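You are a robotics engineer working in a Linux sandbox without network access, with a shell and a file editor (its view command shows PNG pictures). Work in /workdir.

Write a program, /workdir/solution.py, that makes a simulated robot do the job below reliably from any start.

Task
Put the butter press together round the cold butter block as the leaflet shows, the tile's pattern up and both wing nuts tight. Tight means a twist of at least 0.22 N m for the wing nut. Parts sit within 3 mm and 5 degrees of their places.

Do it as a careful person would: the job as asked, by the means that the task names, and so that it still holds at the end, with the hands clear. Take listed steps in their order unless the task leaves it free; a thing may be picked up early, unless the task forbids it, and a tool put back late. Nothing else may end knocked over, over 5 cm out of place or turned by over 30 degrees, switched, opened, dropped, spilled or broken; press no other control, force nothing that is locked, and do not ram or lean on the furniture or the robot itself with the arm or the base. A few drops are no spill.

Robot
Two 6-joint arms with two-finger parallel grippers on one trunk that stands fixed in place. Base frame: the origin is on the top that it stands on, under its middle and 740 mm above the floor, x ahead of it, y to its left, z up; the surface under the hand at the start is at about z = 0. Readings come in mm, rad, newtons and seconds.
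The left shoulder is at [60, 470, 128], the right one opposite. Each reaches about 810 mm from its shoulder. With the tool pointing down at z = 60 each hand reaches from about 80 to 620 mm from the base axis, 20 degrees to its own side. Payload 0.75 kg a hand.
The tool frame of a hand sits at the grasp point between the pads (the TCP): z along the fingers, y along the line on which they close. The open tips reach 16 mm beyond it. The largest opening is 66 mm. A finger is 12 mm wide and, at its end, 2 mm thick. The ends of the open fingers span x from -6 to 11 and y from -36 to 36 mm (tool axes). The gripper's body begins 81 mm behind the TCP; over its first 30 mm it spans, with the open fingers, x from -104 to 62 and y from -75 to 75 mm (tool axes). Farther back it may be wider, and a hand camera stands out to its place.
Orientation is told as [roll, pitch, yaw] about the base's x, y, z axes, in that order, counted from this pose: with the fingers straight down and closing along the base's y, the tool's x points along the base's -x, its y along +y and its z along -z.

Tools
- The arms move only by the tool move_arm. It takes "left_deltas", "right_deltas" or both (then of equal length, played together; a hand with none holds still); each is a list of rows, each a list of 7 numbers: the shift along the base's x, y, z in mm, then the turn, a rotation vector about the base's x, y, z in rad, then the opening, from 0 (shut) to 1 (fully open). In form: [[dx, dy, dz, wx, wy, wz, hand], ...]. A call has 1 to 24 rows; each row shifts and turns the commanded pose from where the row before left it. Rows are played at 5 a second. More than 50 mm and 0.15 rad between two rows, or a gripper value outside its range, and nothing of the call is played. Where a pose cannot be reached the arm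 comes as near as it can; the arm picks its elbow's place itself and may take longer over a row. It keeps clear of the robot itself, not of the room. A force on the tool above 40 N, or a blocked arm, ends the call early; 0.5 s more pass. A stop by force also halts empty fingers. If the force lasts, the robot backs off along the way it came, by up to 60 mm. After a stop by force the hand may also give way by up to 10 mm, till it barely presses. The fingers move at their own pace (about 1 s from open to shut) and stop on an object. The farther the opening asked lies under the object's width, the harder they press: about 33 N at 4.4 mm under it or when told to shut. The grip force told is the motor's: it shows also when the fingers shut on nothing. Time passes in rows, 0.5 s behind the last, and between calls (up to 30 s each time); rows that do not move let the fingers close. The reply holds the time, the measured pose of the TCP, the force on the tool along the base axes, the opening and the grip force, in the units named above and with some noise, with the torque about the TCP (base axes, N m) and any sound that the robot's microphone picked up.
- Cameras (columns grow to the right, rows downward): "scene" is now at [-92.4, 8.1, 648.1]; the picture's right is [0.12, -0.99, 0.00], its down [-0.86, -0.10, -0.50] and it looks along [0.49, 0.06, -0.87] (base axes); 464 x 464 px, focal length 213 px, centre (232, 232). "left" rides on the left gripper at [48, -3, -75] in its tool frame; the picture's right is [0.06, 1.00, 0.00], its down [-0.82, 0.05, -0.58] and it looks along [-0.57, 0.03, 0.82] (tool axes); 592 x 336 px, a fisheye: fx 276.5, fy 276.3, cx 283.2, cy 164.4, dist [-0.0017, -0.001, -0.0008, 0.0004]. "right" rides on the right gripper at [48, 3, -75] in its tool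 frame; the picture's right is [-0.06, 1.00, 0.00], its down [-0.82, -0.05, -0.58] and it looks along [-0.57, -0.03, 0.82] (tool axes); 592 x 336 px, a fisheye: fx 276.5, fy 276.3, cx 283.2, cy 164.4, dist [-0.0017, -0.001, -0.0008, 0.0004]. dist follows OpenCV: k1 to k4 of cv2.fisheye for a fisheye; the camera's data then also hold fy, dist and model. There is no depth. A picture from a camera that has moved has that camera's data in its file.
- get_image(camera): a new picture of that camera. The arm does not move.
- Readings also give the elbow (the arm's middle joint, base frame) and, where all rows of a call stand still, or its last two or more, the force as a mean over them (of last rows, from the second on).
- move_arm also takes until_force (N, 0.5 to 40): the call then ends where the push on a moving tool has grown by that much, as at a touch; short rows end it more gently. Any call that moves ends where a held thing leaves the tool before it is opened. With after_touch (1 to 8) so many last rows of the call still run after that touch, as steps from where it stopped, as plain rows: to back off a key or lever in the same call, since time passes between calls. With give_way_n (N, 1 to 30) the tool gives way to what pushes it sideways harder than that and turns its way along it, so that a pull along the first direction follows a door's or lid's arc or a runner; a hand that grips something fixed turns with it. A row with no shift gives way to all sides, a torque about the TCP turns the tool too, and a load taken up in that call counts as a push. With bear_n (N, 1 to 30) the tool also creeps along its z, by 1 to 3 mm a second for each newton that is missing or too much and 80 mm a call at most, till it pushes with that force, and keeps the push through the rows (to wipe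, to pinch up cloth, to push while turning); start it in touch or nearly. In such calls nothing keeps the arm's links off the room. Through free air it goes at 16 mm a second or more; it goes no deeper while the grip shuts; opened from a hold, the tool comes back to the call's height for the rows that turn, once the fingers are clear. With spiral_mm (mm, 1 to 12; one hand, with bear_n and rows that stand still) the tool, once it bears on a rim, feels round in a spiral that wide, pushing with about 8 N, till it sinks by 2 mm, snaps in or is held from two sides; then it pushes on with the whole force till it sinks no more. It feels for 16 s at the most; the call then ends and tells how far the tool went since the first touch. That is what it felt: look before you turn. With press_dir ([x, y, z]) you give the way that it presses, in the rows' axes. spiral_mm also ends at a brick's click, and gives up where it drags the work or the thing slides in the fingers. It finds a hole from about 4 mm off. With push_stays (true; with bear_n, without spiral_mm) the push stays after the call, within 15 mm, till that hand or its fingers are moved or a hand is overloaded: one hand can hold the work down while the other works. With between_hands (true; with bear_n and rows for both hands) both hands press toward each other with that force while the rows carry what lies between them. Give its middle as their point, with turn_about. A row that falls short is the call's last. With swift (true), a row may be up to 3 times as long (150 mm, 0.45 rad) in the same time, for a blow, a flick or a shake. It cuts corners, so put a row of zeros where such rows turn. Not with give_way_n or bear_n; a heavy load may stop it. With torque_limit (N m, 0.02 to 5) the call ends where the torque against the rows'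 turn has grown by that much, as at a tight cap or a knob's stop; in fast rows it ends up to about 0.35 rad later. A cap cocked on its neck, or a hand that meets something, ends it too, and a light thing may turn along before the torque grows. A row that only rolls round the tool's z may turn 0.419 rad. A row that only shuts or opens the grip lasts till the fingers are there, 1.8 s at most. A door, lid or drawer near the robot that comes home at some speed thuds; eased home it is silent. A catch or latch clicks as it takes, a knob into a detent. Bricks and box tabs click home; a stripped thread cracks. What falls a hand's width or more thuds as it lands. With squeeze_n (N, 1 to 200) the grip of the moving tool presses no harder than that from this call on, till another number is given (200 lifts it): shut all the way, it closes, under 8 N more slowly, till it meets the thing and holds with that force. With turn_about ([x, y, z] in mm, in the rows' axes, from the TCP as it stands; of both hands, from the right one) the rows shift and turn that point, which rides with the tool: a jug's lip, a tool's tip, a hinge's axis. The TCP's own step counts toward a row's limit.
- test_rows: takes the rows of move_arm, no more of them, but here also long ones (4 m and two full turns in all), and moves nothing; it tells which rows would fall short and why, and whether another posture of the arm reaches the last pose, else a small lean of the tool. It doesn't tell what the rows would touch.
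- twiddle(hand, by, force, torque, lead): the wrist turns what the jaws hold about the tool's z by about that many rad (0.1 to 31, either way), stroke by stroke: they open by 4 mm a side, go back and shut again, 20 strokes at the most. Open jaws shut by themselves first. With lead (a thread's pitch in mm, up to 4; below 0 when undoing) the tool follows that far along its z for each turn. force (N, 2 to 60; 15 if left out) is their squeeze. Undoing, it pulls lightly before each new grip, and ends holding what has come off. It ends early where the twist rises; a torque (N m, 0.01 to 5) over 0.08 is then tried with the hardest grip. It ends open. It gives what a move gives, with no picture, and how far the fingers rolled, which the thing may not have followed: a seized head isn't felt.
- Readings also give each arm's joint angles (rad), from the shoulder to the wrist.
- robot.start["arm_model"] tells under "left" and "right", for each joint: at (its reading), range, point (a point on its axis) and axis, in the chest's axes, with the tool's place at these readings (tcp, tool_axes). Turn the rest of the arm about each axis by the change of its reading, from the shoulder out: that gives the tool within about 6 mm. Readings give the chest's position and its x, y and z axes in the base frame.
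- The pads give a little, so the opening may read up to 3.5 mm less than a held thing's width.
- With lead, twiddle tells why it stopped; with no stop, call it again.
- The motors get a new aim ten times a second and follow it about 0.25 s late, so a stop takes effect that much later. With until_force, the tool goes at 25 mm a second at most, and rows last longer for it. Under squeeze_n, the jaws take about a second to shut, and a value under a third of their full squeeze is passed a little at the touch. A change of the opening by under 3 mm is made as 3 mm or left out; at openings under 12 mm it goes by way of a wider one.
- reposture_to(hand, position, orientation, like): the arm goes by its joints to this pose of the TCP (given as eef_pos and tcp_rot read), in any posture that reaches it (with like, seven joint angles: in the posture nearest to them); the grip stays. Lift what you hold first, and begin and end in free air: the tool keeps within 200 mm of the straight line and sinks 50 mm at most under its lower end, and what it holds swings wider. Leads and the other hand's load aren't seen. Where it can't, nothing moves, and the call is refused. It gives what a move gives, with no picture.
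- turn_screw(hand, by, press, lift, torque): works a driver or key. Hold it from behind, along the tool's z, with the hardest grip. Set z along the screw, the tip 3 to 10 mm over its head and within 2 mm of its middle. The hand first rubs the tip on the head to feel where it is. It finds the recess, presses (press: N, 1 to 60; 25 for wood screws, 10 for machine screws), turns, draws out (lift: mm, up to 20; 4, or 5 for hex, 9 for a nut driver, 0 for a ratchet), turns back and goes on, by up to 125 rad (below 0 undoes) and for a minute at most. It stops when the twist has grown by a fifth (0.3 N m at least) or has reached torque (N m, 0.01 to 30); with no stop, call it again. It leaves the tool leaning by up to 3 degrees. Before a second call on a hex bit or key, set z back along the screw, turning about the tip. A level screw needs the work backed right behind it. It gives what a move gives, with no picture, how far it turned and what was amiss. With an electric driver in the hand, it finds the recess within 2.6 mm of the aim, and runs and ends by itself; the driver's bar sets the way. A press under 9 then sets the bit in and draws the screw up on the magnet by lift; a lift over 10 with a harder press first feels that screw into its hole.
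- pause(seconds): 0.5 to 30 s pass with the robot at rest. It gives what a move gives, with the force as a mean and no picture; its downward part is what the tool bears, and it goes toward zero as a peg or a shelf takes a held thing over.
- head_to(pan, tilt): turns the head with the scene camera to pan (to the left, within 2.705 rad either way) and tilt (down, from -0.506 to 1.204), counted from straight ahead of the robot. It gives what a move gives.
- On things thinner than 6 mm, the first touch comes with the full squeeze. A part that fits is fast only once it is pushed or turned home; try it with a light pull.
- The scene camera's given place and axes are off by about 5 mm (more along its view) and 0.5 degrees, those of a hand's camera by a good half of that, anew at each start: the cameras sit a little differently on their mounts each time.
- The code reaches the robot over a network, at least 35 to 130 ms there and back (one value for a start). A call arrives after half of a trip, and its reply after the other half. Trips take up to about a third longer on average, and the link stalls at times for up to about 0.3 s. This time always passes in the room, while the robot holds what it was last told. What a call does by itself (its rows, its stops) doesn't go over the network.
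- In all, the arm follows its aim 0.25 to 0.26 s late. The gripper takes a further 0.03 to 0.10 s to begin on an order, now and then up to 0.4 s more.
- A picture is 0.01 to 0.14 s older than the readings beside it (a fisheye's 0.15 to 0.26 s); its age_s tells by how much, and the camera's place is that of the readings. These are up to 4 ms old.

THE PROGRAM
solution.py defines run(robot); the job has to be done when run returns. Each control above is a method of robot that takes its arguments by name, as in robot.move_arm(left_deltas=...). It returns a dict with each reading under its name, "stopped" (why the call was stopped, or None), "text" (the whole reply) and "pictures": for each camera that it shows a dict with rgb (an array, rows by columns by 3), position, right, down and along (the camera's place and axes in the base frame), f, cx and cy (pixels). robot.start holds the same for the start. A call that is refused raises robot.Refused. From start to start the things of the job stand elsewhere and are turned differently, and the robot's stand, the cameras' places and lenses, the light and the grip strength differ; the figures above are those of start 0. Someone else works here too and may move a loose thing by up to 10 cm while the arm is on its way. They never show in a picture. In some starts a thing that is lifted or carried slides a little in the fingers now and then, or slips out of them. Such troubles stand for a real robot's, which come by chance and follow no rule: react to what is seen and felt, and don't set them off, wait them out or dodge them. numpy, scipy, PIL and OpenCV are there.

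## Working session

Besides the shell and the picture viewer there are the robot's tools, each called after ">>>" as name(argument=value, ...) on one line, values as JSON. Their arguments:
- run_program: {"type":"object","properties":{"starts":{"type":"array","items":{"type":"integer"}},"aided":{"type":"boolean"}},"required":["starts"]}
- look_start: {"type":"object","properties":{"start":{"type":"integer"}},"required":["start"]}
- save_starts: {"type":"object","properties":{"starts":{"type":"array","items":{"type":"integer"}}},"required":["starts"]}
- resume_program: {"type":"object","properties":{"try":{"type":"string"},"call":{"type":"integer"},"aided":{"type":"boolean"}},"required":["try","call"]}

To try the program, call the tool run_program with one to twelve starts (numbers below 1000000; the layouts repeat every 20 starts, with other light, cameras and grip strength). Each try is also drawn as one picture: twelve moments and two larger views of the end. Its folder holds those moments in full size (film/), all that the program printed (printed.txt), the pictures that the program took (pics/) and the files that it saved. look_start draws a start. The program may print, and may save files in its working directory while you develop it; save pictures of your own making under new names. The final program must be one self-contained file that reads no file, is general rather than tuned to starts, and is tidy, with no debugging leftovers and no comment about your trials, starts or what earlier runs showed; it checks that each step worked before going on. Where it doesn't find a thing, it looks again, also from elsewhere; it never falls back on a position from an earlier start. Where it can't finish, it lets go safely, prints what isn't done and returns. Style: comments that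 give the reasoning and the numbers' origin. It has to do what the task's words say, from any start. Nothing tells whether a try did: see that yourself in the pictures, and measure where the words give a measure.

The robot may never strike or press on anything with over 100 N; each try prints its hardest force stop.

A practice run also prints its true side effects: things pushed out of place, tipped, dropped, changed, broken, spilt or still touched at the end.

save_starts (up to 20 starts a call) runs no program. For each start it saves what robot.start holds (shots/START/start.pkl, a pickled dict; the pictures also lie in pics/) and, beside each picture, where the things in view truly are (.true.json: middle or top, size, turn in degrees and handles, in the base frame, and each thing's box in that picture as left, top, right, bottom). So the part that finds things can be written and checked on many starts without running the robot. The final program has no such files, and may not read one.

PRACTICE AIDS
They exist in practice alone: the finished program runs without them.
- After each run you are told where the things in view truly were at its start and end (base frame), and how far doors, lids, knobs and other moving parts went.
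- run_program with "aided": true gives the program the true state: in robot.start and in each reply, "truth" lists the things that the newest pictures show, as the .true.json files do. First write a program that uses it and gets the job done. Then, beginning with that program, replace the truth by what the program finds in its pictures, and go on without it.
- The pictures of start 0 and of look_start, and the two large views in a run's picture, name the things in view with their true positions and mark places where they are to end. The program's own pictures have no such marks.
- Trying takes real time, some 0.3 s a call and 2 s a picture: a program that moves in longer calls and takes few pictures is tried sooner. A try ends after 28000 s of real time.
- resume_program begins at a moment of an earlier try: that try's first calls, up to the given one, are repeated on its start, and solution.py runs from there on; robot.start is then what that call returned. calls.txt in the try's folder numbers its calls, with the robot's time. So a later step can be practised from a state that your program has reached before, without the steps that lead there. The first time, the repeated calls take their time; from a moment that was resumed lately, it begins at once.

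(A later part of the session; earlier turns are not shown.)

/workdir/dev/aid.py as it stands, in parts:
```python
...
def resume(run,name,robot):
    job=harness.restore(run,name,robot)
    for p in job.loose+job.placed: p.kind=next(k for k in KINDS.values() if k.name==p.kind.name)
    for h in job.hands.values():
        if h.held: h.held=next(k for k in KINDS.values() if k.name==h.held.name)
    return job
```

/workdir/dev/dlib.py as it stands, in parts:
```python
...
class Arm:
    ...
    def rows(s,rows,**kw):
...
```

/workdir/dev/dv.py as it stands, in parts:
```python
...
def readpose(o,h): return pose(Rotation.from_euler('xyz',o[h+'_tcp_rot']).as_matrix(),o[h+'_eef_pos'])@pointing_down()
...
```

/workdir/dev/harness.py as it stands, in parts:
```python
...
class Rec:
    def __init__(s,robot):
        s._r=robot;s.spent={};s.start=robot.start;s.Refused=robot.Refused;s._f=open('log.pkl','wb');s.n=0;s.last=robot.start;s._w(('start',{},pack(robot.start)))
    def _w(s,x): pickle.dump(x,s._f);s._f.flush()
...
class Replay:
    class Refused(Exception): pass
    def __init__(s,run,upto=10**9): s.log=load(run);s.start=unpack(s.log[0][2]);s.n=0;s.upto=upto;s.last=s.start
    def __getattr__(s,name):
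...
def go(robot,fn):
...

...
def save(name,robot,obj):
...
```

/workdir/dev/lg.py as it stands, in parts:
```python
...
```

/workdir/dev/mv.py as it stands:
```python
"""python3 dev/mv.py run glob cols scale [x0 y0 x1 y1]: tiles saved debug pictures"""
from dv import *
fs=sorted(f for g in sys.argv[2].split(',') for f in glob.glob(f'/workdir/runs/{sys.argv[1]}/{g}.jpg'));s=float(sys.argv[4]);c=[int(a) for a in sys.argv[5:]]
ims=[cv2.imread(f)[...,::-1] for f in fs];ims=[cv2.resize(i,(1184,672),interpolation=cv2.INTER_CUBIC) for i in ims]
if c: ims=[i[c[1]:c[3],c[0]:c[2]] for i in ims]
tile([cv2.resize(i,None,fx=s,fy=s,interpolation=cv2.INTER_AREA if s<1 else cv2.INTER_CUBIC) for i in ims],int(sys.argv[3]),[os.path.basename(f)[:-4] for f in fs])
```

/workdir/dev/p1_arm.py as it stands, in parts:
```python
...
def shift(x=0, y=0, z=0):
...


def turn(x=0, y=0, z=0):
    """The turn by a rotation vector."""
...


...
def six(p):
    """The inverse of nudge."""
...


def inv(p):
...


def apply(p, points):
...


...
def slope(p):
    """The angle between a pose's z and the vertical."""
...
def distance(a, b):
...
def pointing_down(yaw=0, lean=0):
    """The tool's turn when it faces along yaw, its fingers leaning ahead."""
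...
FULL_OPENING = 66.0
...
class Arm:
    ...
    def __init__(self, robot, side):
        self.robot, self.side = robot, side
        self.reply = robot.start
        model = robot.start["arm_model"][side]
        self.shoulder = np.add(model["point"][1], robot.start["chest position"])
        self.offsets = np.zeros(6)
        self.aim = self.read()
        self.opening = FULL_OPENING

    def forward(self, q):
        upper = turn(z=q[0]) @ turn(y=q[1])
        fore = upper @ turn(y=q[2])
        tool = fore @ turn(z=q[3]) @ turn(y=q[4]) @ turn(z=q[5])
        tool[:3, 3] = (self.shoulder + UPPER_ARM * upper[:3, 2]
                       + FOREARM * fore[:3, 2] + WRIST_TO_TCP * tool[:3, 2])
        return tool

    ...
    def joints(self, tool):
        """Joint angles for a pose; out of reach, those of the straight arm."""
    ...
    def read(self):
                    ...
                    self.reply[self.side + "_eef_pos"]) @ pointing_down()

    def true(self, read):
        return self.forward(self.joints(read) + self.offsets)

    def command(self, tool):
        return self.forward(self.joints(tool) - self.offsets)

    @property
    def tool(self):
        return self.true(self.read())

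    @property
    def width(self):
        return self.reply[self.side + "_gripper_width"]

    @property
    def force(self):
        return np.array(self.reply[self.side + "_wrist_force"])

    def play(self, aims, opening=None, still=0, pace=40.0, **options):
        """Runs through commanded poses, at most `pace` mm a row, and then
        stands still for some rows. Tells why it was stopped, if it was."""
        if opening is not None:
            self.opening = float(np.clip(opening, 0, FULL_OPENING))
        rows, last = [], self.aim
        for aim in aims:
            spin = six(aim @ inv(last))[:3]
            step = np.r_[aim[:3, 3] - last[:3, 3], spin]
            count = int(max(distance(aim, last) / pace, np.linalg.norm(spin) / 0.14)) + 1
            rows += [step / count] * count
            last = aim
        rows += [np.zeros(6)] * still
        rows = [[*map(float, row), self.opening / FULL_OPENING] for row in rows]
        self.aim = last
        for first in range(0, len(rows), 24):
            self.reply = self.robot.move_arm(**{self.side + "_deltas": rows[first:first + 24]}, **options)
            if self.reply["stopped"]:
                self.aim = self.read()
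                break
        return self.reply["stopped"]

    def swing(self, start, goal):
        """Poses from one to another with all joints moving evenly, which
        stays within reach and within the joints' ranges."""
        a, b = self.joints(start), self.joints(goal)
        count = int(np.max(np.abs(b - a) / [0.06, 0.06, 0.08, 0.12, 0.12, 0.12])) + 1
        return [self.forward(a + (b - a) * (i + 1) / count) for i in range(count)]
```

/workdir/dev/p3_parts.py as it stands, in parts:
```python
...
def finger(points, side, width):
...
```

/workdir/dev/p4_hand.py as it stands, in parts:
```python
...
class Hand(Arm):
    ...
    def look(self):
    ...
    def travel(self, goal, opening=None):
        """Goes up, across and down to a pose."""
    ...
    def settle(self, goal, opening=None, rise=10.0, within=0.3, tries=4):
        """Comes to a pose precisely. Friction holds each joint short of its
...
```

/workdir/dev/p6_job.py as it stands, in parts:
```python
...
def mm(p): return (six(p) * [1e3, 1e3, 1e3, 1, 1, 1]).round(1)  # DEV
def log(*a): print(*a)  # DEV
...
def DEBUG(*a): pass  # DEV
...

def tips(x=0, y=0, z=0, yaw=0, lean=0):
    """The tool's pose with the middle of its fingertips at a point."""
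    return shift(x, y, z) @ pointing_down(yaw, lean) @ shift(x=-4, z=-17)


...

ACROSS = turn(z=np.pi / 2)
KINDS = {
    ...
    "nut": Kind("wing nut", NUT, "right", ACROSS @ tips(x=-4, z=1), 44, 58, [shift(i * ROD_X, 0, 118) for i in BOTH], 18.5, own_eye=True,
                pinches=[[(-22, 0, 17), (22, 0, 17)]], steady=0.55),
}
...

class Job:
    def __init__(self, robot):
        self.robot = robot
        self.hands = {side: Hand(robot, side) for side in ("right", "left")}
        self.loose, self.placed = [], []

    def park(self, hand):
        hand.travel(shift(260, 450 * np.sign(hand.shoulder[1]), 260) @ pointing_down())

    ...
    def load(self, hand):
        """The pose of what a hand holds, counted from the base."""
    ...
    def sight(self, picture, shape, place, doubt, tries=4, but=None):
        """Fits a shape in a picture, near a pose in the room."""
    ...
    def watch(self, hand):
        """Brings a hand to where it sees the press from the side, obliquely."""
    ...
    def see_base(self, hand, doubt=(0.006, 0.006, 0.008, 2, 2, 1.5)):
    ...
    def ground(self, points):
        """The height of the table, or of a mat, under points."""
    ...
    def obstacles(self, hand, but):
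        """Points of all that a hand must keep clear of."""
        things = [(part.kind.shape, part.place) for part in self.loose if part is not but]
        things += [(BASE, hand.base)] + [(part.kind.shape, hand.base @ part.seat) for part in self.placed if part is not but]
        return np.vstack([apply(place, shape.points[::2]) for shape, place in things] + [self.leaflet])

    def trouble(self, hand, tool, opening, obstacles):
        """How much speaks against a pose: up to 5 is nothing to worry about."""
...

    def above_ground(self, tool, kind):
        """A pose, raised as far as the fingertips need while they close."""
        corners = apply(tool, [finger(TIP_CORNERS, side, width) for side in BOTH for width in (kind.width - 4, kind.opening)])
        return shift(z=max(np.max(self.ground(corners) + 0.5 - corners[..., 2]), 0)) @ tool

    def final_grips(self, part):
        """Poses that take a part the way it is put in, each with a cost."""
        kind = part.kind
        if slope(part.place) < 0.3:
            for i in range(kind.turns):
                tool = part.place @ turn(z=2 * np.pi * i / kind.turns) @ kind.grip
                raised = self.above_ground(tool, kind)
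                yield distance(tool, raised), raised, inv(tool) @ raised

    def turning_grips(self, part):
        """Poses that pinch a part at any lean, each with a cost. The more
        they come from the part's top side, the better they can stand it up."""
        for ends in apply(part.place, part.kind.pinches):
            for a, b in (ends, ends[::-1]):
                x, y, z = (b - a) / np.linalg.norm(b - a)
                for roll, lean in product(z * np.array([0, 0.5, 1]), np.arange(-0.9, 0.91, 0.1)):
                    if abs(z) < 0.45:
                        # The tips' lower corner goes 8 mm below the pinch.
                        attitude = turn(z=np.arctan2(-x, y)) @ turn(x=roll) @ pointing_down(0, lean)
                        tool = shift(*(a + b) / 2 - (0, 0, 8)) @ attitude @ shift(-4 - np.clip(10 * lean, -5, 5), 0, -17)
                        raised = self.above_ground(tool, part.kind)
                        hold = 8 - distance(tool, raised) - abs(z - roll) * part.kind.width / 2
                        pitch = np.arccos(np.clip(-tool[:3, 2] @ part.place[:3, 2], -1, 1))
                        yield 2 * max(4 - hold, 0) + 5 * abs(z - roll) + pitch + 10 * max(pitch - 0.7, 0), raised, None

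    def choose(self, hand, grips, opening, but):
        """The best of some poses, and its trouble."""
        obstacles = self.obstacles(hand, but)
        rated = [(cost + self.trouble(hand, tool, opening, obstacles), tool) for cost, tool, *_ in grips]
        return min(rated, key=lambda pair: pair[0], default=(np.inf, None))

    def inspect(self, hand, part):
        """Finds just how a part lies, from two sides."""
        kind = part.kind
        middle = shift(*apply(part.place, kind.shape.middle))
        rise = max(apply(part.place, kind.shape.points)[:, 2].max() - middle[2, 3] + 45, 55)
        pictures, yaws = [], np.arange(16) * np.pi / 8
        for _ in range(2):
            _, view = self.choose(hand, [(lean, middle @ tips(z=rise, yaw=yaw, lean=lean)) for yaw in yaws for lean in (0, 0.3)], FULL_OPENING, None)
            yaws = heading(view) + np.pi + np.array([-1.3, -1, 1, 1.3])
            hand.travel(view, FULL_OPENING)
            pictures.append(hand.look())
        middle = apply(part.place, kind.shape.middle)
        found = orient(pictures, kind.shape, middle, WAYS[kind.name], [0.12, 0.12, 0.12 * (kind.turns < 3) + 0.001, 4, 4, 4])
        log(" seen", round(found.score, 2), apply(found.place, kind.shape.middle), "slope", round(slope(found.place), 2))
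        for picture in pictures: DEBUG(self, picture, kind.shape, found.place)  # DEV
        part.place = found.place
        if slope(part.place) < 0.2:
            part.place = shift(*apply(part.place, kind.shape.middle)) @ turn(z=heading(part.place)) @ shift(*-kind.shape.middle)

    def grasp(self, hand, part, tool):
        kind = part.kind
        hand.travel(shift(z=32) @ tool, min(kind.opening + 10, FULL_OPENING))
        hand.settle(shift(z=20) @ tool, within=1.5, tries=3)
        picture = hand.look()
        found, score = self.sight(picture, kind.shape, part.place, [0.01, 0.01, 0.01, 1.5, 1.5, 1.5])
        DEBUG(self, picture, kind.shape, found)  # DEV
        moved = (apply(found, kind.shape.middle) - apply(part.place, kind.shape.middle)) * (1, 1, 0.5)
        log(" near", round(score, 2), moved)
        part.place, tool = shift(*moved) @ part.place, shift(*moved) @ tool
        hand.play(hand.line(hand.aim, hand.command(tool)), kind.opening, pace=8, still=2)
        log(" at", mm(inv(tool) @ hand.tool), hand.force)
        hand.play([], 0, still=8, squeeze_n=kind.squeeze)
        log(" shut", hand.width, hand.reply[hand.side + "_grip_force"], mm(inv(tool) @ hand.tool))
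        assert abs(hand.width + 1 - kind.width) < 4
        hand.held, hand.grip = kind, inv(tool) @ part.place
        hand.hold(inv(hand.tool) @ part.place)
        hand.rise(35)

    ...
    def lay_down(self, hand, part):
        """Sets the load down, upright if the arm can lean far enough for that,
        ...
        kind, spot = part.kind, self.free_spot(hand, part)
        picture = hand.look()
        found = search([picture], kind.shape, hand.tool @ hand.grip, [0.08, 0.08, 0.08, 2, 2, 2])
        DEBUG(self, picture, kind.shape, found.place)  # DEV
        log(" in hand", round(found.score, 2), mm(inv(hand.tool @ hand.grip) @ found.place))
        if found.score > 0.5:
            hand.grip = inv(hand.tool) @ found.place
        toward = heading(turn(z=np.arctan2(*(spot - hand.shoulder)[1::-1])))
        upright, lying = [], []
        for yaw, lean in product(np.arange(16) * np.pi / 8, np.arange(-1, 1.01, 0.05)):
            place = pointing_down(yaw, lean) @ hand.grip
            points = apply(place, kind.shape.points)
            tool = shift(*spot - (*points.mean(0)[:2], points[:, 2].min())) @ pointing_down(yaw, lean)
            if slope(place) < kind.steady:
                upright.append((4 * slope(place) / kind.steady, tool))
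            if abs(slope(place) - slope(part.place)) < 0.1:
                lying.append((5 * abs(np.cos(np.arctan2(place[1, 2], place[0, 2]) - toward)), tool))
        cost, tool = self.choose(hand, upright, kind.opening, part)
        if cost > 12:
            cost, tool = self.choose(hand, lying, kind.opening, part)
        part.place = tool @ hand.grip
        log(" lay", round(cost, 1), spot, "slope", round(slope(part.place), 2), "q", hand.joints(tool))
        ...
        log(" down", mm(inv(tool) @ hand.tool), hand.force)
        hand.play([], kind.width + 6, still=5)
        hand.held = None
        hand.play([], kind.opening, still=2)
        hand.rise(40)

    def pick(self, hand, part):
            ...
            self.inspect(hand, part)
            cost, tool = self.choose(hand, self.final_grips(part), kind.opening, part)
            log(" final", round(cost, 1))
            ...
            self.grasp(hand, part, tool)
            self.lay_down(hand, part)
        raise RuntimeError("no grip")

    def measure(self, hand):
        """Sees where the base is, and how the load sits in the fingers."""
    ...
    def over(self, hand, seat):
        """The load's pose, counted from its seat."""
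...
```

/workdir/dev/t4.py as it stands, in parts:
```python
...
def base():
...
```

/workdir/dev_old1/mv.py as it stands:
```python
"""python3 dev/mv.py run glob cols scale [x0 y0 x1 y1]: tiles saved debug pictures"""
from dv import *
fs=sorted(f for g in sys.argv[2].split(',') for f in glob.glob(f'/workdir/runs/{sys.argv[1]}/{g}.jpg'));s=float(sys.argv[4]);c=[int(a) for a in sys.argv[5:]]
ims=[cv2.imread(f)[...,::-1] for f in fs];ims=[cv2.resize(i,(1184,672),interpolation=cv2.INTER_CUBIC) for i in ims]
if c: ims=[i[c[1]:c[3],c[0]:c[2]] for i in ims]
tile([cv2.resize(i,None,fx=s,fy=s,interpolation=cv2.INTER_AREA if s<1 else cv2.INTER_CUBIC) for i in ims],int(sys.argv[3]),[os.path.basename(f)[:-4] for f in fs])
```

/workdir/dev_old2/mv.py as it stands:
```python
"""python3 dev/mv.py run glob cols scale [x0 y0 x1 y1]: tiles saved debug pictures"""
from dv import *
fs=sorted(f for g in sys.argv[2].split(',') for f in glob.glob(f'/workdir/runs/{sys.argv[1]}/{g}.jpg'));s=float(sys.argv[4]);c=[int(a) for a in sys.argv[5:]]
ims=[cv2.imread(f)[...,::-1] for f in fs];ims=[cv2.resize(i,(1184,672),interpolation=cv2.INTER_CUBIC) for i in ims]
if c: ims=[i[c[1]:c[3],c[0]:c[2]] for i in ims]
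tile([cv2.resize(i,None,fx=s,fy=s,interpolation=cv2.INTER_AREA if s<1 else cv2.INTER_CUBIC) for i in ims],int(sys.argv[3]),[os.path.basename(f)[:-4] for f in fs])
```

View /workdir/v/a.png

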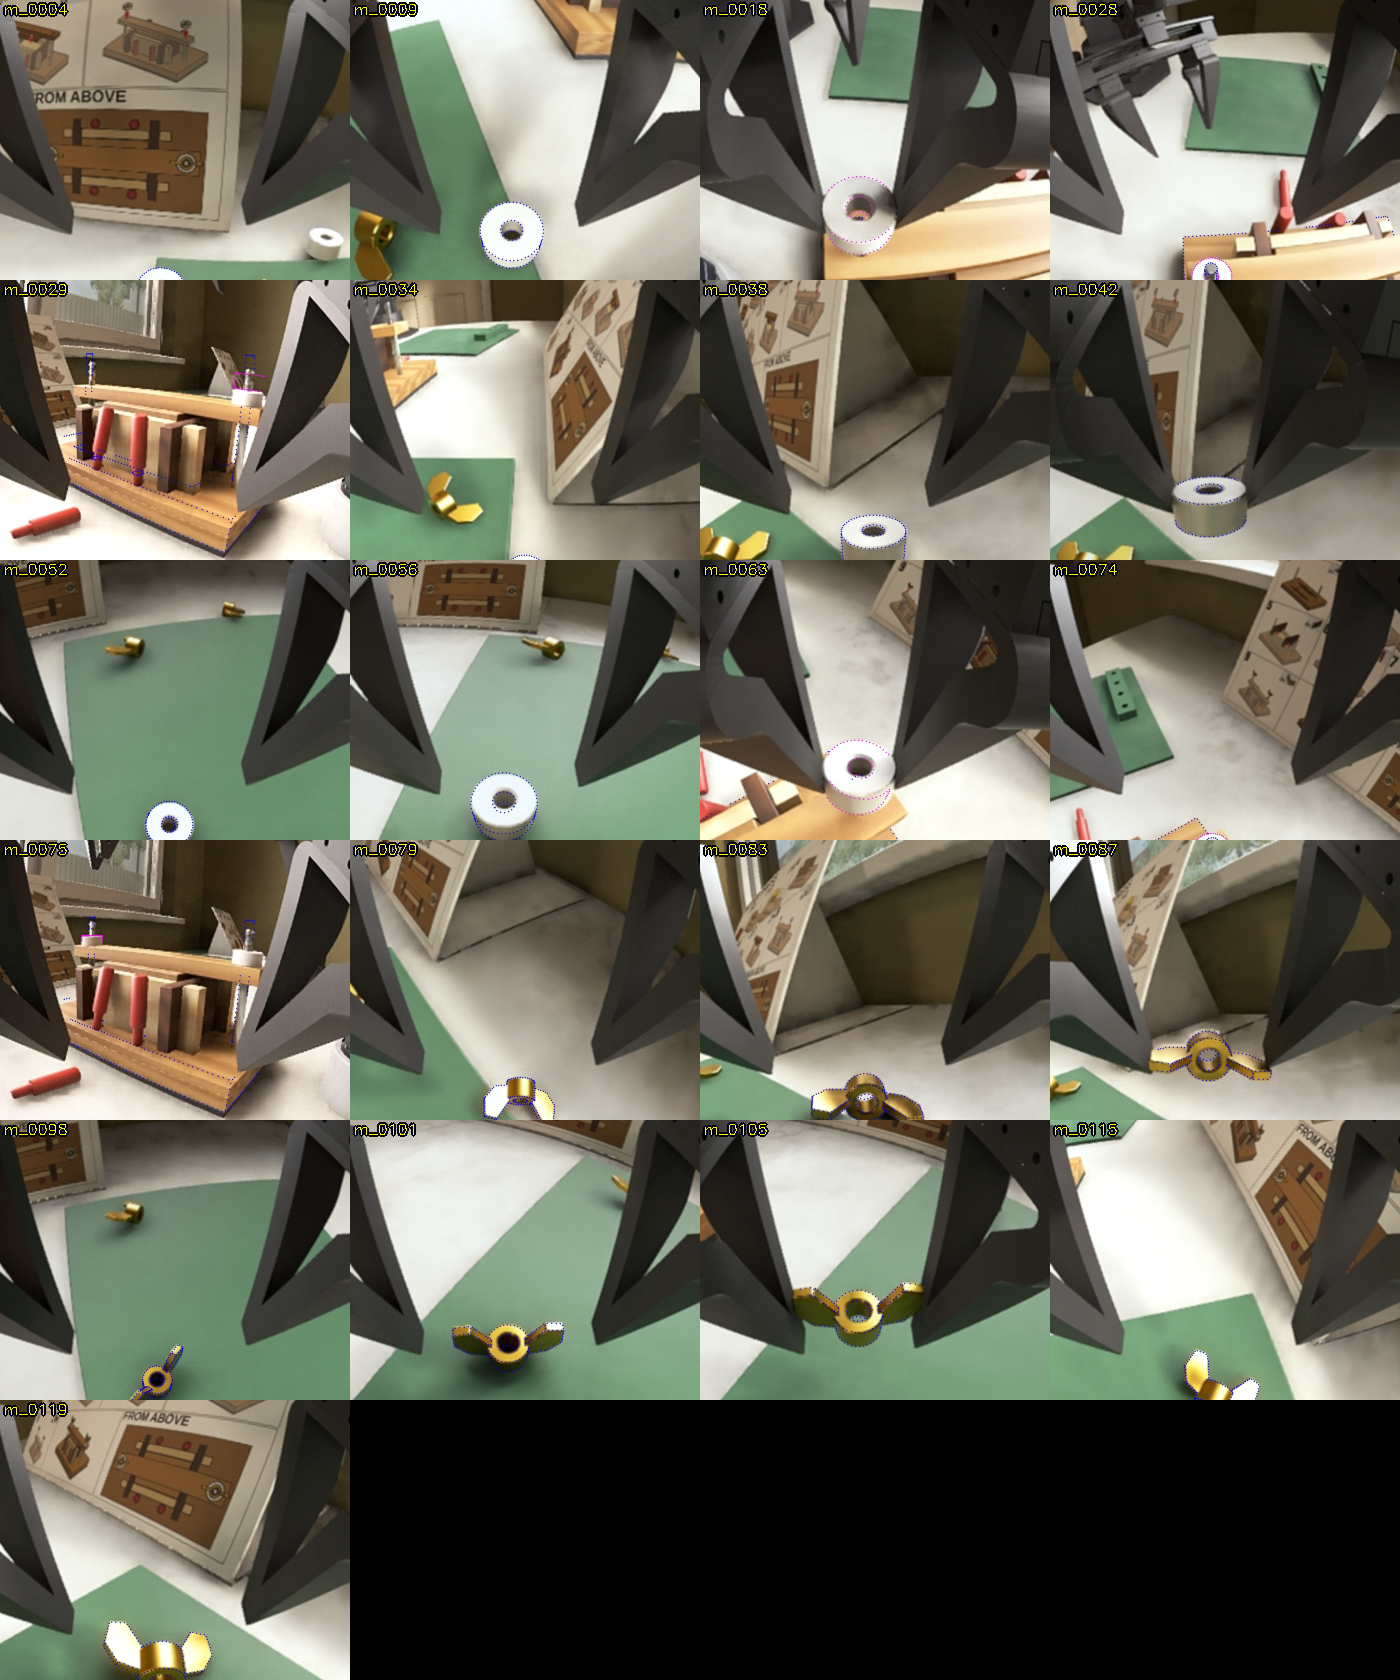

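```bash
cd /workdir
python3 - <<'E'
s=open('dev/p1_arm.py').read()
s=s.replace('''        self.reply = robot.start
        model''','''        model''')
s=s.replace('''    def forward(self, q):''','''    @property
    def reply(self):
        return self.robot.reply

    def forward(self, q):''')
s=s.replace('''            self.reply = self.robot.move_arm(**{self.side + "_deltas": rows[first:first + 24]}, **options)
''','''            self.robot.reply = self.robot.move_arm(**{self.side + "_deltas": rows[first:first + 24]}, **options)
''')
s=s.replace("def play(self, aims, opening=None, still=0, pace=40.0, **options):","def play(self, aims, opening=None, still=0, pace=40.0, roll=0.14, **options):")
s=s.replace("np.linalg.norm(spin) / 0.14)","np.linalg.norm(spin) / roll)")
open('dev/p1_arm.py','w').write(s)
s=open('dev/harness.py').read()
s=s.replace("s.last=robot.start;s._w","s.last=s.reply=robot.start;s._w").replace("s.upto=upto;s.last=s.start","s.upto=upto;s.last=s.reply=s.start")
open('dev/harness.py','w').write(s)
s=open('dev/p6_job.py').read()
s=s.replace("pinches=[[(-22, 0, 17), (22, 0, 17)]]","pinches=[[(-22, 0, 17), (22, 0, 17)], [(0, 0, 0), (0, 0, 12)]]")
s=s.replace("def tips(",'''Grip = namedtuple("Grip", "cost tool width opening")


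def tips(''')
s=s.replace('''    def above_ground(self, tool, kind):
        """A pose, raised as far as the fingertips need while they close."""
        corners = apply(tool, [finger(TIP_CORNERS, side, width) for side in BOTH for width in (kind.width - 4, kind.opening)])''','''    def above_ground(self, tool, *widths):
        """A pose, raised as far as the fingertips need while they close."""
        corners = apply(tool, [finger(TIP_CORNERS, side, width) for side in BOTH for width in widths])''')
s=s.replace('''                raised = self.above_ground(tool, kind)
                yield distance(tool, raised), raised, inv(tool) @ raised''','''                raised = self.above_ground(tool, kind.width, kind.opening)
                yield Grip(distance(tool, raised), raised, kind.width, kind.opening)''')
s=s.replace('''                x, y, z = (b - a) / np.linalg.norm(b - a)
''','''                width = np.linalg.norm(b - a)
                x, y, z = (b - a) / width
''')
s=s.replace("raised = self.above_ground(tool, part.kind)","raised = self.above_ground(tool, width, width + 14)")
s=s.replace("abs(z - roll) * part.kind.width / 2","abs(z - roll) * width / 2")
s=s.replace("yield 2 * max(4 - hold, 0) + 5 * abs(z - roll) + pitch + 10 * max(pitch - 0.7, 0), raised, None","yield Grip(3 * max(4 - hold, 0) + 5 * abs(z - roll) + pitch + 10 * max(pitch - 0.7, 0), raised, width, width + 14)")
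s=s.replace('''    def choose(self, hand, grips, opening, but):
        """The best of some poses, and its trouble."""
        obstacles = self.obstacles(hand, but)
        rated = [(cost + self.trouble(hand, tool, opening, obstacles), tool) for cost, tool, *_ in grips]
        return min(rated, key=lambda pair: pair[0], default=(np.inf, None))
''','''    def choose(self, hand, grips, but):
        """The best of some grips, with its trouble added to its cost."""
        obstacles = self.obstacles(hand, but)
        rated = [grip._replace(cost=grip.cost + self.trouble(hand, grip.tool, grip.opening, obstacles)) for grip in grips]
        return min(rated, key=lambda grip: grip.cost, default=Grip(np.inf, None, 0, 0))
''')
s=s.replace('''            _, view = self.choose(hand, [(lean, middle @ tips(z=rise, yaw=yaw, lean=lean)) for yaw in yaws for lean in (0, 0.3)], FULL_OPENING, None)
''','''            view = self.choose(hand, [Grip(lean, middle @ pointing_down(yaw, lean) @ shift(20, 0, -17 - rise), 0, FULL_OPENING)
                                      for yaw in yaws for lean in (0, 0.3)], None).tool
''')
s=s.replace('''        if slope(part.place) < 0.2:
''','''        if slope(part.place) < 0.35 and np.ptp(self.ground(apply(part.place, kind.shape.points))) == 0 or slope(part.place) < 0.2:
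''')
s=s.replace('''    def grasp(self, hand, part, tool):
        kind = part.kind
        hand.travel(shift(z=32) @ tool, min(kind.opening + 10, FULL_OPENING))''','''    def grasp(self, hand, part, grip):
        kind, tool = part.kind, grip.tool
        hand.travel(shift(z=32) @ tool, min(grip.opening + 10, FULL_OPENING))''')
s=s.replace("hand.command(tool)), kind.opening, pace=8","hand.command(tool)), grip.opening, pace=8").replace("assert abs(hand.width + 1 - kind.width) < 4","assert abs(hand.width + 1 - grip.width) < 4")
s=s.replace("upright.append((4 * slope(place) / kind.steady, tool))","upright.append(Grip(4 * slope(place) / kind.steady, tool, width, width + 14))")
s=s.replace("lying.append((5 * abs(np.cos(np.arctan2(place[1, 2], place[0, 2]) - toward)), tool))","lying.append(Grip(5 * abs(np.cos(np.arctan2(place[1, 2], place[0, 2]) - toward)) + 20 * abs(place[2, 0]), tool, width, width + 14))")
s=s.replace("        upright, lying = [], []","        upright, lying, width = [], [], hand.width + 2")
s=s.replace('''        cost, tool = self.choose(hand, upright, kind.opening, part)
        if cost > 12:
            cost, tool = self.choose(hand, lying, kind.opening, part)''','''        cost, tool, *_ = self.choose(hand, upright, part)
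        if cost > 12:
            cost, tool, *_ = self.choose(hand, lying, part)''')
s=s.replace('''        hand.play([], kind.width + 6, still=5)
        hand.held = None
        hand.play([], kind.opening, still=2)''','''        hand.play([], width + 6, still=5)
        hand.held = None
        hand.play([], width + 14, still=2)''')
a=s.index("            cost, tool = self.choose(hand, self.final_grips");b=s.index("            self.lay_down(hand, part)\n")
s=s[:a]+'''            grip = self.choose(hand, self.final_grips(part), part)
            log(" final", round(grip.cost, 1))
            if grip.cost < 12:
                return self.grasp(hand, part, grip)
            grip = self.choose(hand, self.turning_grips(part), part)
            log(" turning", round(grip.cost, 1), grip.width, "lean", round(np.arcsin(-grip.tool[2, 0]), 2), "roll", round(grip.tool[2, 1], 2), "tips", apply(grip.tool, (4, 0, 17)))
            self.grasp(hand, part, grip)
'''+s[b:]
s=s.replace("+ [self.leaflet])","+ [self.leaflet, POST])")
s=s.replace("class Job:",'''POST = np.array([(27 * np.cos(a), 27 * np.sin(a), z) for a in np.arange(16) * np.pi / 8 for z in range(0, 450, 15)])


class Job:''',1)
open('dev/p6_job.py','w').write(s)
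s=open('dev/aid.py').read()
s=s.replace("    for h in job.hands.values():\n","    for h in job.hands.values():\n        h.__dict__.pop('reply',None)\n")
open('dev/aid.py','w').write(s)
E
cat > solution.py <<'E'
import sys; sys.path.insert(0,'/workdir/dev')
from t31 import *
def nut_seen(job,R,L,seat,tag):
    p=job.see_base(L);g=L.base@job.load(R)
    found,score=job.sight(p,NUT,g,[.05,.05,.2,2,2,3],but=R);DEBUG(job,p,NUT,found)
    log('  seen',tag,round(score,2),mm(inv(L.base@seat)@found),'| model',mm(job.over(R,seat)),[(t['centre'],t['yaw'],t['tilt']) for t in job.robot.last['truth'] if t['name']=='wing nut' and t['centre'][2]>60])
def main(robot):
    job=resume('027_start17','collars',robot);R,L=job.hands['right'],job.hands['left'];R.aim=R.read();R.opening=58
    L.base=job.sight(L.look(),BASE,L.base,[.01,.01,.02,8,8,4],8)[0];job.watch(L)
    part=job.loose[1];part.place=shift(313,-230,8)
    job.pick(R,part);job.loose.remove(part)
    seat=shift(100*np.sign(R.base[0,0]),0,118)
    seat=min((seat@turn(z=a) for a in np.arange(0,6.28,.1)),key=lambda s:abs(R.joints(R.base@s@inv(R.grip))[5]+2.4))
    at=lambda rise,a=0:R.base@shift(z=rise)@seat@turn(z=a)@inv(R.grip)
    R.travel(at(40));R.settle(at(26),within=2,tries=2);job.measure(R);R.settle(at(23),within=.8);nut_seen(job,R,L,seat,'hover')
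    harness.save('hover',robot,job)
    opt=dict(bear_n=3,press_dir=[0,0,-1])
    R.play([],still=5,**opt);log('press',R.force);nut_seen(job,R,L,seat,'pressed')
    foot=shift(*(R.base@job.load(R))[:3,3]);mid=inv(foot)@R.aim
    for k in range(8):
        R.play([foot@turn(z=-.6*k-.1*i)@mid for i in range(1,7)],**opt)
        log(k,mm(job.over(R,seat)),R.force,R.reply['right_torque'],R.reply['stopped'],R.reply.get('sound'))
        if k%2: nut_seen(job,R,L,seat,k)
    print(R.reply['text'][-300:])
    harness.save('turned',robot,job)
    print('done')
def run(robot): harness.go(robot,main)
E
```

```text
(no output)
```

>>> resume_program(try="027_start17", call=708, aided=true)

```text
start 17: the program ran to its end; ended at 1306 s after 14 calls; force stops 0; side effects: bp right is still touched; picture: runs/028_start17/film.png
truly, at the start (base frame, mm): butter press base middle [340.0, 10.0, 68.0], turned 167.0 degrees; pattern tile middle [145.0, -294.0, 10.0], turned 1.0 degrees; cold butter block middle [149.0, -202.0, 17.0], turned 146.0 degrees; long side board middle [254.0, 360.0, 40.0], turned -109.0 degrees; short end board middle [382.0, 351.0, 36.0], turned -109.0 degrees; spacer collar middle [481.0, -198.0, 14.0], turned 157.0 degrees; long side board middle [309.0, 342.0, 40.0], turned -109.0 degrees; short end board middle [353.0, 228.0, 36.0], turned -109.0 degrees; red peg middle [464.0, 357.0, 39.0], turned 71.0 degrees; red peg middle [453.0, 323.0, 39.0], turned 71.0 degrees; red peg middle [441.0, 289.0, 39.0], turned 71.0 degrees; red peg middle [430.0, 255.0, 39.0], turned 71.0 degrees; plunger bar middle [316.0, -312.0, 23.0], turned 92.0 degrees; wing nut middle [466.0, -251.0, 17.0], turned 140.0 degrees; wing nut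 middle [519.0, -385.0, 9.0], turned -39.0 degrees; green parts board middle [339.0, 300.0, 12.0], turned -109.0 degrees
truly, at the end (base frame, mm): butter press base middle [239.0, -8.0, 68.0], turned 170.0 degrees; long side board middle [246.0, 25.0, 54.0], turned -10.0 degrees; short end board middle [185.0, 1.0, 58.0], turned -100.0 degrees; spacer collar middle [141.0, 9.0, 112.0], turned 78.0 degrees; long side board middle [234.0, -42.0, 54.0], turned -10.0 degrees; short end board middle [295.0, -18.0, 58.0], turned -100.0 degrees; spacer collar middle [338.0, -24.0, 112.0], turned -120.0 degrees; red peg middle [204.0, -50.0, 43.0], turned -89.0 degrees; red peg middle [265.0, 122.0, 7.0], turned 161.0 degrees; red peg middle [218.0, 54.0, 61.0], turned -89.0 degrees; red peg middle [268.0, 41.0, 61.0], turned -89.0 degrees; plunger bar middle [240.0, -9.0, 91.0], turned -10.0 degrees; wing nut middle [269.0, -293.0, 21.0], turned -39.0 degrees; green parts board middle [370.0, -322.0, 4.0], turned -90.0 degrees; green parts board middle [327.0, 304.0, 12.0], turned -108.0 degrees; butter press leaflet middle [640.0, -34.0, 133.0], turned -92.0 degrees
27s real {'get_': 4, 'move': 21} | AssertionError
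```

```bash
cd /workdir; cat runs/028_start17/out.txt | cut -c1-200 | head -8; python3 dev/mv.py 028_start17 'm_*' 2 0.5
```

```text
 seen 0.76 [ 310.81 -231.74   20.3 ] slope 0.01
 final 0.0
 near 0.03 [-13.92   4.32  -0.46]
 at [ 1.5 -4.8  4.5 -0.7  0.   0. ] [ 0.1 -0.9  3. ]
 shut 0.0 23.5 [ 2.8 -0.9  4.3 -0.3  0.3  0. ]
Traceback (most recent call last):
  File "/workdir/dev/harness.py", line 42, in go
    try: fn(r)
```

View /workdir/v/a.png

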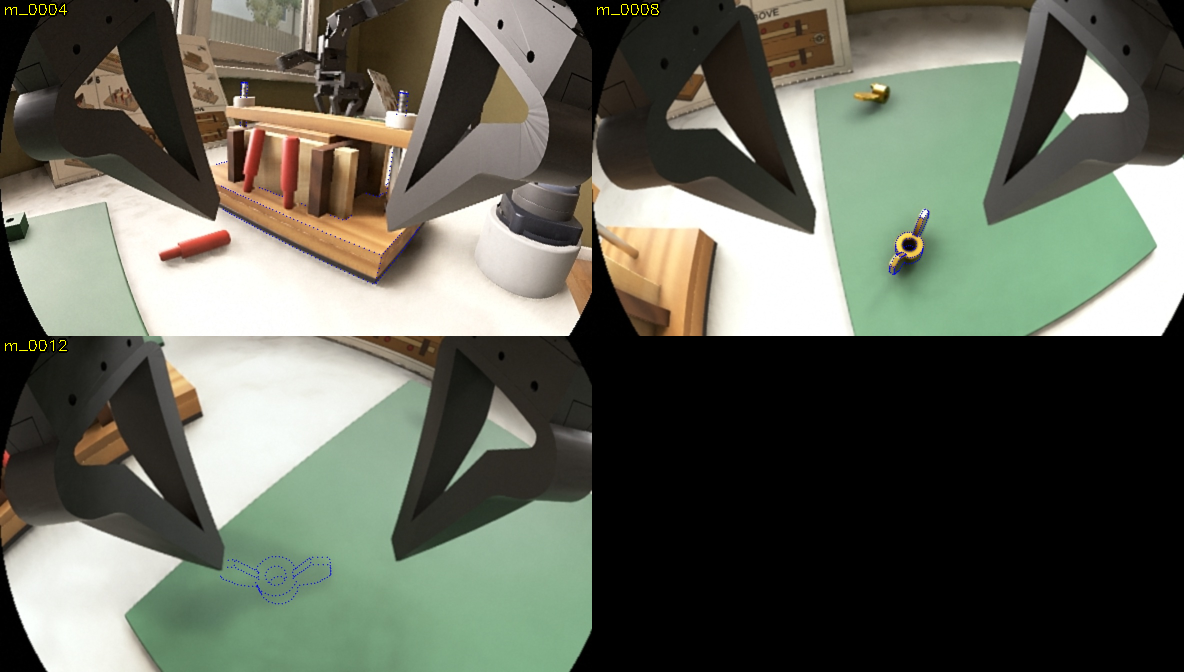

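```bash
cd /workdir
sed -i 's/part.place=shift(313,-230,8)/part.place=shift(269,-286,8)/' solution.py
```

```text
(no output)
```

>>> resume_program(try="028_start17", call=720, aided=true)

```text
start 17: the program ran to its end; ended at 1329 s after 15 calls; force stops 0; side effects: bp nut1 is still touched; picture: runs/029_start17/film.png
truly, at the start (base frame, mm): butter press base middle [340.0, 10.0, 68.0], turned 167.0 degrees; pattern tile middle [145.0, -294.0, 10.0], turned 1.0 degrees; cold butter block middle [149.0, -202.0, 17.0], turned 146.0 degrees; long side board middle [254.0, 360.0, 40.0], turned -109.0 degrees; short end board middle [382.0, 351.0, 36.0], turned -109.0 degrees; spacer collar middle [481.0, -198.0, 14.0], turned 157.0 degrees; long side board middle [309.0, 342.0, 40.0], turned -109.0 degrees; short end board middle [353.0, 228.0, 36.0], turned -109.0 degrees; red peg middle [464.0, 357.0, 39.0], turned 71.0 degrees; red peg middle [453.0, 323.0, 39.0], turned 71.0 degrees; red peg middle [441.0, 289.0, 39.0], turned 71.0 degrees; red peg middle [430.0, 255.0, 39.0], turned 71.0 degrees; plunger bar middle [316.0, -312.0, 23.0], turned 92.0 degrees; wing nut middle [466.0, -251.0, 17.0], turned 140.0 degrees; wing nut middle [519.0, -385.0, 9.0], turned -39.0 degrees; green parts board middle [339.0, 300.0, 12.0], turned -109.0 degrees
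truly, at the end (base frame, mm): butter press base middle [239.0, -8.0, 68.0], turned 170.0 degrees; long side board middle [246.0, 25.0, 54.0], turned -10.0 degrees; short end board middle [185.0, 1.0, 58.0], turned -100.0 degrees; spacer collar middle [141.0, 9.0, 112.0], turned 78.0 degrees; long side board middle [234.0, -42.0, 54.0], turned -10.0 degrees; short end board middle [295.0, -18.0, 58.0], turned -100.0 degrees; spacer collar middle [338.0, -24.0, 112.0], turned -120.0 degrees; red peg middle [265.0, 122.0, 7.0], turned 161.0 degrees; red peg middle [218.0, 54.0, 61.0], turned -89.0 degrees; red peg middle [268.0, 41.0, 61.0], turned -89.0 degrees; plunger bar middle [240.0, -9.0, 91.0], turned -10.0 degrees; wing nut middle [267.0, -294.0, 54.0], turned -39.0 degrees; green parts board middle [370.0, -322.0, 4.0], turned -90.0 degrees; green parts board middle [327.0, 304.0, 12.0], turned -108.0 degrees; butter press leaflet middle [640.0, -34.0, 133.0], turned -92.0 degrees
28s real {'get_': 4, 'move': 22} | ValueError: The truth value of an array with more than one element is ambiguous. Use a.any() or a.all()
```

```bash
cd /workdir; cat runs/029_start17/out.txt | head -5; python3 - <<'E'
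s=open('dev/p6_job.py').read()
s=s.replace("ACROSS = turn",'''class Part:
    def __init__(self, kind, place=None, seat=None):
        self.kind, self.place, self.seat = kind, place, seat


ACROSS = turn''',1)
open('dev/p6_job.py','w').write(s)
s=open('dev/aid.py').read()
s=s.replace("    for h in job.hands.values():\n","    job.loose=[Part(p.kind,p.place,p.seat) for p in job.loose];job.placed=[Part(p.kind,p.place,p.seat) for p in job.placed]\n    for h in job.hands.values():\n")
open('dev/aid.py','w').write(s)
E
```

```text
 seen 0.73 [ 269.6 -286.3   20.6] slope 0.02
 final 0.0
 near 0.72 [ 0.19  0.   -0.06]
 at [-1.8  0.2  0.  -0.9  1.1 -1.2] [-0.7  0.8  1.4]
 shut 41.7 31.0 [-1.6  1.3  2.  -0.5  0.7 -1. ]
```

>>> resume_program(try="028_start17", call=720, aided=true)

```text
start 17: the program ran to its end; ended at 1364 s after 38 calls; force stops 0; side effects: bp nut1 is still touched; picture: runs/030_start17/film.png
truly, at the start (base frame, mm): butter press base middle [340.0, 10.0, 68.0], turned 167.0 degrees; pattern tile middle [145.0, -294.0, 10.0], turned 1.0 degrees; cold butter block middle [149.0, -202.0, 17.0], turned 146.0 degrees; long side board middle [254.0, 360.0, 40.0], turned -109.0 degrees; short end board middle [382.0, 351.0, 36.0], turned -109.0 degrees; spacer collar middle [481.0, -198.0, 14.0], turned 157.0 degrees; long side board middle [309.0, 342.0, 40.0], turned -109.0 degrees; short end board middle [353.0, 228.0, 36.0], turned -109.0 degrees; red peg middle [464.0, 357.0, 39.0], turned 71.0 degrees; red peg middle [453.0, 323.0, 39.0], turned 71.0 degrees; red peg middle [441.0, 289.0, 39.0], turned 71.0 degrees; red peg middle [430.0, 255.0, 39.0], turned 71.0 degrees; plunger bar middle [316.0, -312.0, 23.0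], turned 92.0 degrees; wing nut middle [466.0, -251.0, 17.0], turned 140.0 degrees; wing nut middle [519.0, -385.0, 9.0], turned -39.0 degrees; green parts board middle [339.0, 300.0, 12.0], turned -109.0 degrees
truly, at the end (base frame, mm): butter press base middle [242.0, -4.0, 69.0], turned 172.0 degrees; cold butter block middle [241.0, -2.0, 59.0], turned -8.0 degrees; long side board middle [248.0, 29.0, 54.0], turned -8.0 degrees; short end board middle [187.0, 3.0, 58.0], turned -98.0 degrees; spacer collar middle [143.0, 10.0, 112.0], turned 80.0 degrees; long side board middle [238.0, -38.0, 55.0], turned -8.0 degrees; short end board middle [298.0, -13.0, 58.0], turned -98.0 degrees; spacer collar middle [341.0, -18.0, 112.0], turned -118.0 degrees; red peg middle [208.0, -48.0, 44.0], turned -87.0 degrees; red peg middle [267.0, 122.0, 7.0], turned 161.0 degrees; red peg middle [217.0, 117.0, 7.0], turned -113.0 degrees; red peg middle [255.0, 83.0, 7.0], turned 80.0 degrees; plunger bar middle [243.0, -5.0, 91.0], turned -8.0 degrees; wing nut middle [468.0, -252.0, 17.0], turned 140.0 degrees; wing nut middle [341.0, -18.0, 137.0], turned -167.0 degrees; green parts board middle [327.0, 304.0, 12.0], turned -108.0 degrees
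129s real {'get_': 10, 'move': 114} | done
```

```bash
cd /workdir; cat runs/030_start17/out.txt | cut -c1-220; python3 dev/lg.py 030_start17 22 38 right| cut -c1-250; python3 dev/mv.py 030_start17 'm_002*,m_003*' 4 1 350 50 700 350
```

```text
 seen 0.71 [ 269.27 -286.49   21.31] slope 0.01
 final 0.0
 near 0.7 [ 0.56  0.13 -0.49]
 at [-1.8 -0.7  6.7  0.3  0.5 -0.4] [1.  0.1 2.2]
 shut 41.3 30.6 [ 0.2 -0.9  2.7  0.3  1.2 -0.4]
 held 0.61 [-5.5 28.3 -3.  -0.5  0.1  0.4]
  seen hover 0.71 [200.8  70.9 422.5  -7.   -8.7  24. ] | model [ 1.1  6.8  2.9 -0.5 -0.8 23.6] [([337.0, -25.0, 154.0], 108.0, 1)]
CHECKPOINT hover call 24
press [5.8 9.8 1.7]
  seen pressed 0.74 [302.3   8.  406.9  14.3   5.3  15.6] | model [ 1.   7.   2.3 -0.3 -1.2 11.6] [([337.0, -25.0, 143.0], 108.0, 1)]
0 [   7.2   10.2 -600.7   -0.2   -1.2    9.9] [11.1 13.8  0.4] [0.08, -0.05, 0.1] None None
1 [   -0.6    -0.5 -1213.2     3.9    -2.3     7.1] [11.3 10.2  5.5] [-0.06, -0.03, 0.08] None None
  seen 1 0.73 [   -5.2     2.3 -1176.2     4.3    -0.4     8. ] | model [   -0.6    -0.5 -1213.2     3.9    -2.3     7.1] [([338.0, -29.0, 138.0], 38.0, 0)]
2 [  -30.3   -18.1 -1826.1     4.     -2.8     6.2] [ 5.7 -1.4  4.8] [0.17, -0.25, 0.12] None None
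3 [  -48.2   -68.2 -2431.8     3.5    -3.5     5.4] [  2.4 -10.3   6. ] [0.01, -0.16, 0.09] None None
  seen 3 0.69 [  -37.5  -156.4 -2718.8     2.3     4.9    -4.3] | model [  -48.2   -68.2 -2431.8     3.5    -3.5     5.4] [([338.0, -29.0, 138.0], -31.0, 0)]
4 [  -54.6  -129.3 -3029.7     2.9    -3.4     4.6] [ -4.3 -19.5   6.4] [0.03, -0.19, 0.12] None None
5 [  57.   126.6 2649.6   -3.5   -0.1    4.2] [ 0.6 -7.6 12.5] [-0.26, 0.07, 0.14] None None
  seen 5 0.67 [  81.7  -38.9 2588.1   -1.8    0.5    8.3] | model [  57.   126.6 2649.6   -3.5   -0.1    4.2] [([339.0, -22.0, 138.0], -98.0, 1)]
6 [  43.9  112.  2058.1   -6.8    3.4    1.9] [ 0.  -6.1  8.8] [-0.08, 0.05, 0.14] None None
7 [  21.7   86.  1471.8   -7.2    3.8    0.7] [ 0.9 -1.7  6.1] [-0.04, 0.05, 0.12] None None
 base l 0.76 [ 2.9  0.9 26.4  1.   3.5  0.4]
  seen 7 0.6 [ -84.2  102.5 1698.1   -6.2    3.8    1.5] | model [  21.7   86.  1471.8   -7.2    3.8    0.7] [([341.0, -18.0, 137.0], -167.0, 0)]
ght_joint angles: [1.0, 0.672, 0.0, 0.876, 0.024, 1.592, 2.246]
right_elbow: [186.2, -273.9, 326.1]
right joints allow a turn about the tool's z of: [0.698, -5.236]
chest position: [0.1, 0.1, 128.0]
chest axes: [[1.0, 0.0, 0.0001], [0.0, 1.0, 0.0], [-0.0001, 0.0, 1.0]]
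head pan, tilt: [0.024, 0.929]
CHECKPOINT turned call 38
done
22 move r 7 {} t 1344.1 [343.7, -26.4, 155.9] w 41.0 g 28.7 F [6.7, 10.4, 2.0]  
23 move r 7 {} t 1346.0 [341.7, -25.2, 156.4] w 41.0 g 28.8 F [4.9, 8.3, 1.5]  
24 get_ r 0 {} t None None w None g None F None  
25 move r 5 {'bear_n': 3, 'press_dir': [0, 0, -1]} t 1348.2 [341.4, -25.6, 144.4] w 41.0 g 28.3 F [5.8, 9.8, 1.7]  
26 get_ r 0 {} t None None w None g None F None  
27 move r 6 {'bear_n': 3, 'press_dir': [0, 0, -1]} t 1350.6 [341.3, -25.9, 142.7] w 41.0 g 28.9 F [11.1, 13.8, 0.4]  
28 move r 6 {'bear_n': 3, 'press_dir': [0, 0, -1]} t 1352.4 [341.6, -30.0, 140.0] w 40.6 g 28.5 F [11.3, 10.2, 5.5]  
29 get_ r 0 {} t None None w None g None F None  
30 move r 6 {'bear_n': 3, 'press_dir': [0, 0, -1]} t 1354.5 [341.6, -30.4, 138.8] w 40.6 g 27.8 F [5.7, -1.4, 4.8]  
31 move r 6 {'bear_n': 3, 'press_dir': [0, 0, -1]} t 1356.4 [341.2, -30.1, 137.7] w 40.2 g 27.3 F [2.4, -10.3, 6.0]  
32 get_ r 0 {} t None None w None g None F None  
33 move r 6 {'bear_n': 3, 'press_dir': [0, 0, -1]} t 1358.8 [341.4, -29.6, 136.6] w 40.2 g 26.5 F [-4.3, -19.5, 6.4]  
34 move r 6 {'bear_n': 3, 'press_dir': [0, 0, -1]} t 1360.6 [342.5, -23.0, 135.9] w 39.8 g 25.5 F [0.6, -7.6, 12.5]  
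35 get_ r 0 {} t None None w None g None F None  
36 move r 6 {'bear_n': 3, 'press_dir': [0, 0, -1]} t 1362.7 [344.6, -19.1, 133.4] w 39.4 g 30.9 F [0.0, -6.1, 8.8]  
37 move r 6 {'bear_n': 3, 'press_dir': [0, 0, -1]} t 1364.4 [344.6, -18.5, 132.5] w 39.4 g 30.6 F [0.9, -1.7, 6.1]  
38 get_ r 0 {} t None None w None g None F None  
```

```bash
cd /workdir
python3 - <<'E'
s=open('dev/p1_arm.py').read()
a=s.index("    def play(");b=s.index("    def swing(")
s=s[:a]+'''    def send(self, steps, opening, **options):
        """Plays rows of six numbers. Tells why it was stopped, if it was."""
        if opening is not None:
            self.opening = float(np.clip(opening, 0, FULL_OPENING))
        for first in range(0, len(steps), 24):
            rows = [[*map(float, step), self.opening / FULL_OPENING] for step in steps[first:first + 24]]
            self.robot.reply = self.robot.move_arm(**{self.side + "_deltas": rows}, **options)
            for row in rows:
                self.sent = turn(*row[3:6]) @ self.sent
            if self.reply["stopped"]:
                self.aim = self.sent = self.read()
                break
        return self.reply["stopped"]

    def play(self, aims, opening=None, still=0, pace=40.0, **options):
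        """Runs through commanded poses, at most `pace` mm a row, and then
        stands still for some rows."""
        steps = []
        for aim in aims:
            spin = six(aim @ inv(self.aim))[:3]
            count = int(max(distance(aim, self.aim) / pace, np.linalg.norm(spin) / 0.14)) + 1
            steps += [np.r_[aim[:3, 3] - self.aim[:3, 3], spin] / count] * count
            self.aim = aim
        return self.send(steps + [np.zeros(6)] * still, opening, **options)

    def roll(self, angle, pace, opening=None, sink=0.0, still=0, **options):
        """Turns the last joint alone, at most `pace` rad a row."""
        count = int(abs(angle) / pace) + 1
        self.aim = shift(z=-sink) @ self.aim @ turn(z=angle)
        steps = [np.r_[0, 0, -sink, angle * self.sent[:3, 2]] / count] * count
        return self.send(steps + [np.zeros(6)] * still, opening, **options)

'''+s[b:]
s=s.replace("        self.aim = self.read()\n        self.opening","        self.aim = self.sent = self.read()\n        self.opening")
open('dev/p1_arm.py','w').write(s)
E
cat >> dev/aid.py <<'E'
def sent_of(side,chain):
    """the real command's orientation after replaying (run, last call) pairs"""
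    from dv import readpose
    S=None
    for run,last in chain:
        L=harness.load(run)
        if S is None: S=readpose(L[0][2],side)
        for n,kw,o in L[1:last+1]:
            if isinstance(o,dict) and side+'_deltas' in kw:
                for r in kw[side+'_deltas']: S=turn(*r[3:6])@S
                if o['stopped']: S=readpose(o,side)
    return S
E
head -c 600 runs/030_start17/calls.txt; tail -n 3 runs/030_start17/calls.txt; grep -c . runs/030_start17/calls.txt; grep -l "" runs/0[12]*_start17/calls.txt | while read f; do echo $f $(wc -l < $f) $(python3 -c "
import sys;sys.path.insert(0,'dev');import harness
try: print(len(harness.load('$f'.split('/')[1]))-1)
except Exception as e: print('-')"); done
```

```text
1 3.4 s move_arm
2 3.5 s get_image
3 6.1 s move_arm
4 6.1 s get_image
5 9.1 s move_arm
6 9.1 s get_image
7 12.7 s move_arm
8 12.8 s get_image
9 22.6 s move_arm
10 26.7 s move_arm
11 26.8 s get_image
12 29.3 s move_arm
13 29.4 s get_image
14 32.4 s move_arm
15 32.4 s get_image
16 36.0 s move_arm
17 36.1 s get_image
18 46.1 s move_arm
19 51.6 s move_arm
20 52.6 s move_arm
21 52.6 s get_image
22 54.8 s move_arm
23 56.7 s move_arm
24 58.7 s move_arm
25 60.5 s move_arm
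26 62.6 s move_arm
27 63.8 s move_arm
28 65.2 s move_arm
29 66.7 s move_arm
30 68.3 s move_arm
31 69.6 s move_arm
32 71.0 s move_ar756 1362.7 s move_arm
757 1364.4 s move_arm
758 1364.5 s get_image
758
runs/015_start17/calls.txt 294 294
runs/016_start17/calls.txt 209 209
runs/017_start17/calls.txt 198 198
runs/018_start17/calls.txt 129 33
runs/019_start17/calls.txt 202 106
runs/020_start17/calls.txt 251 155
runs/021_start17/calls.txt 223 127
runs/022_start17/calls.txt 349 126
runs/023_start17/calls.txt 351 128
runs/024_start17/calls.txt 484 204
runs/025_start17/calls.txt 573 293
runs/026_start17/calls.txt 597 24
runs/027_start17/calls.txt 718 121
runs/028_start17/calls.txt 722 14
runs/029_start17/calls.txt 735 15
```

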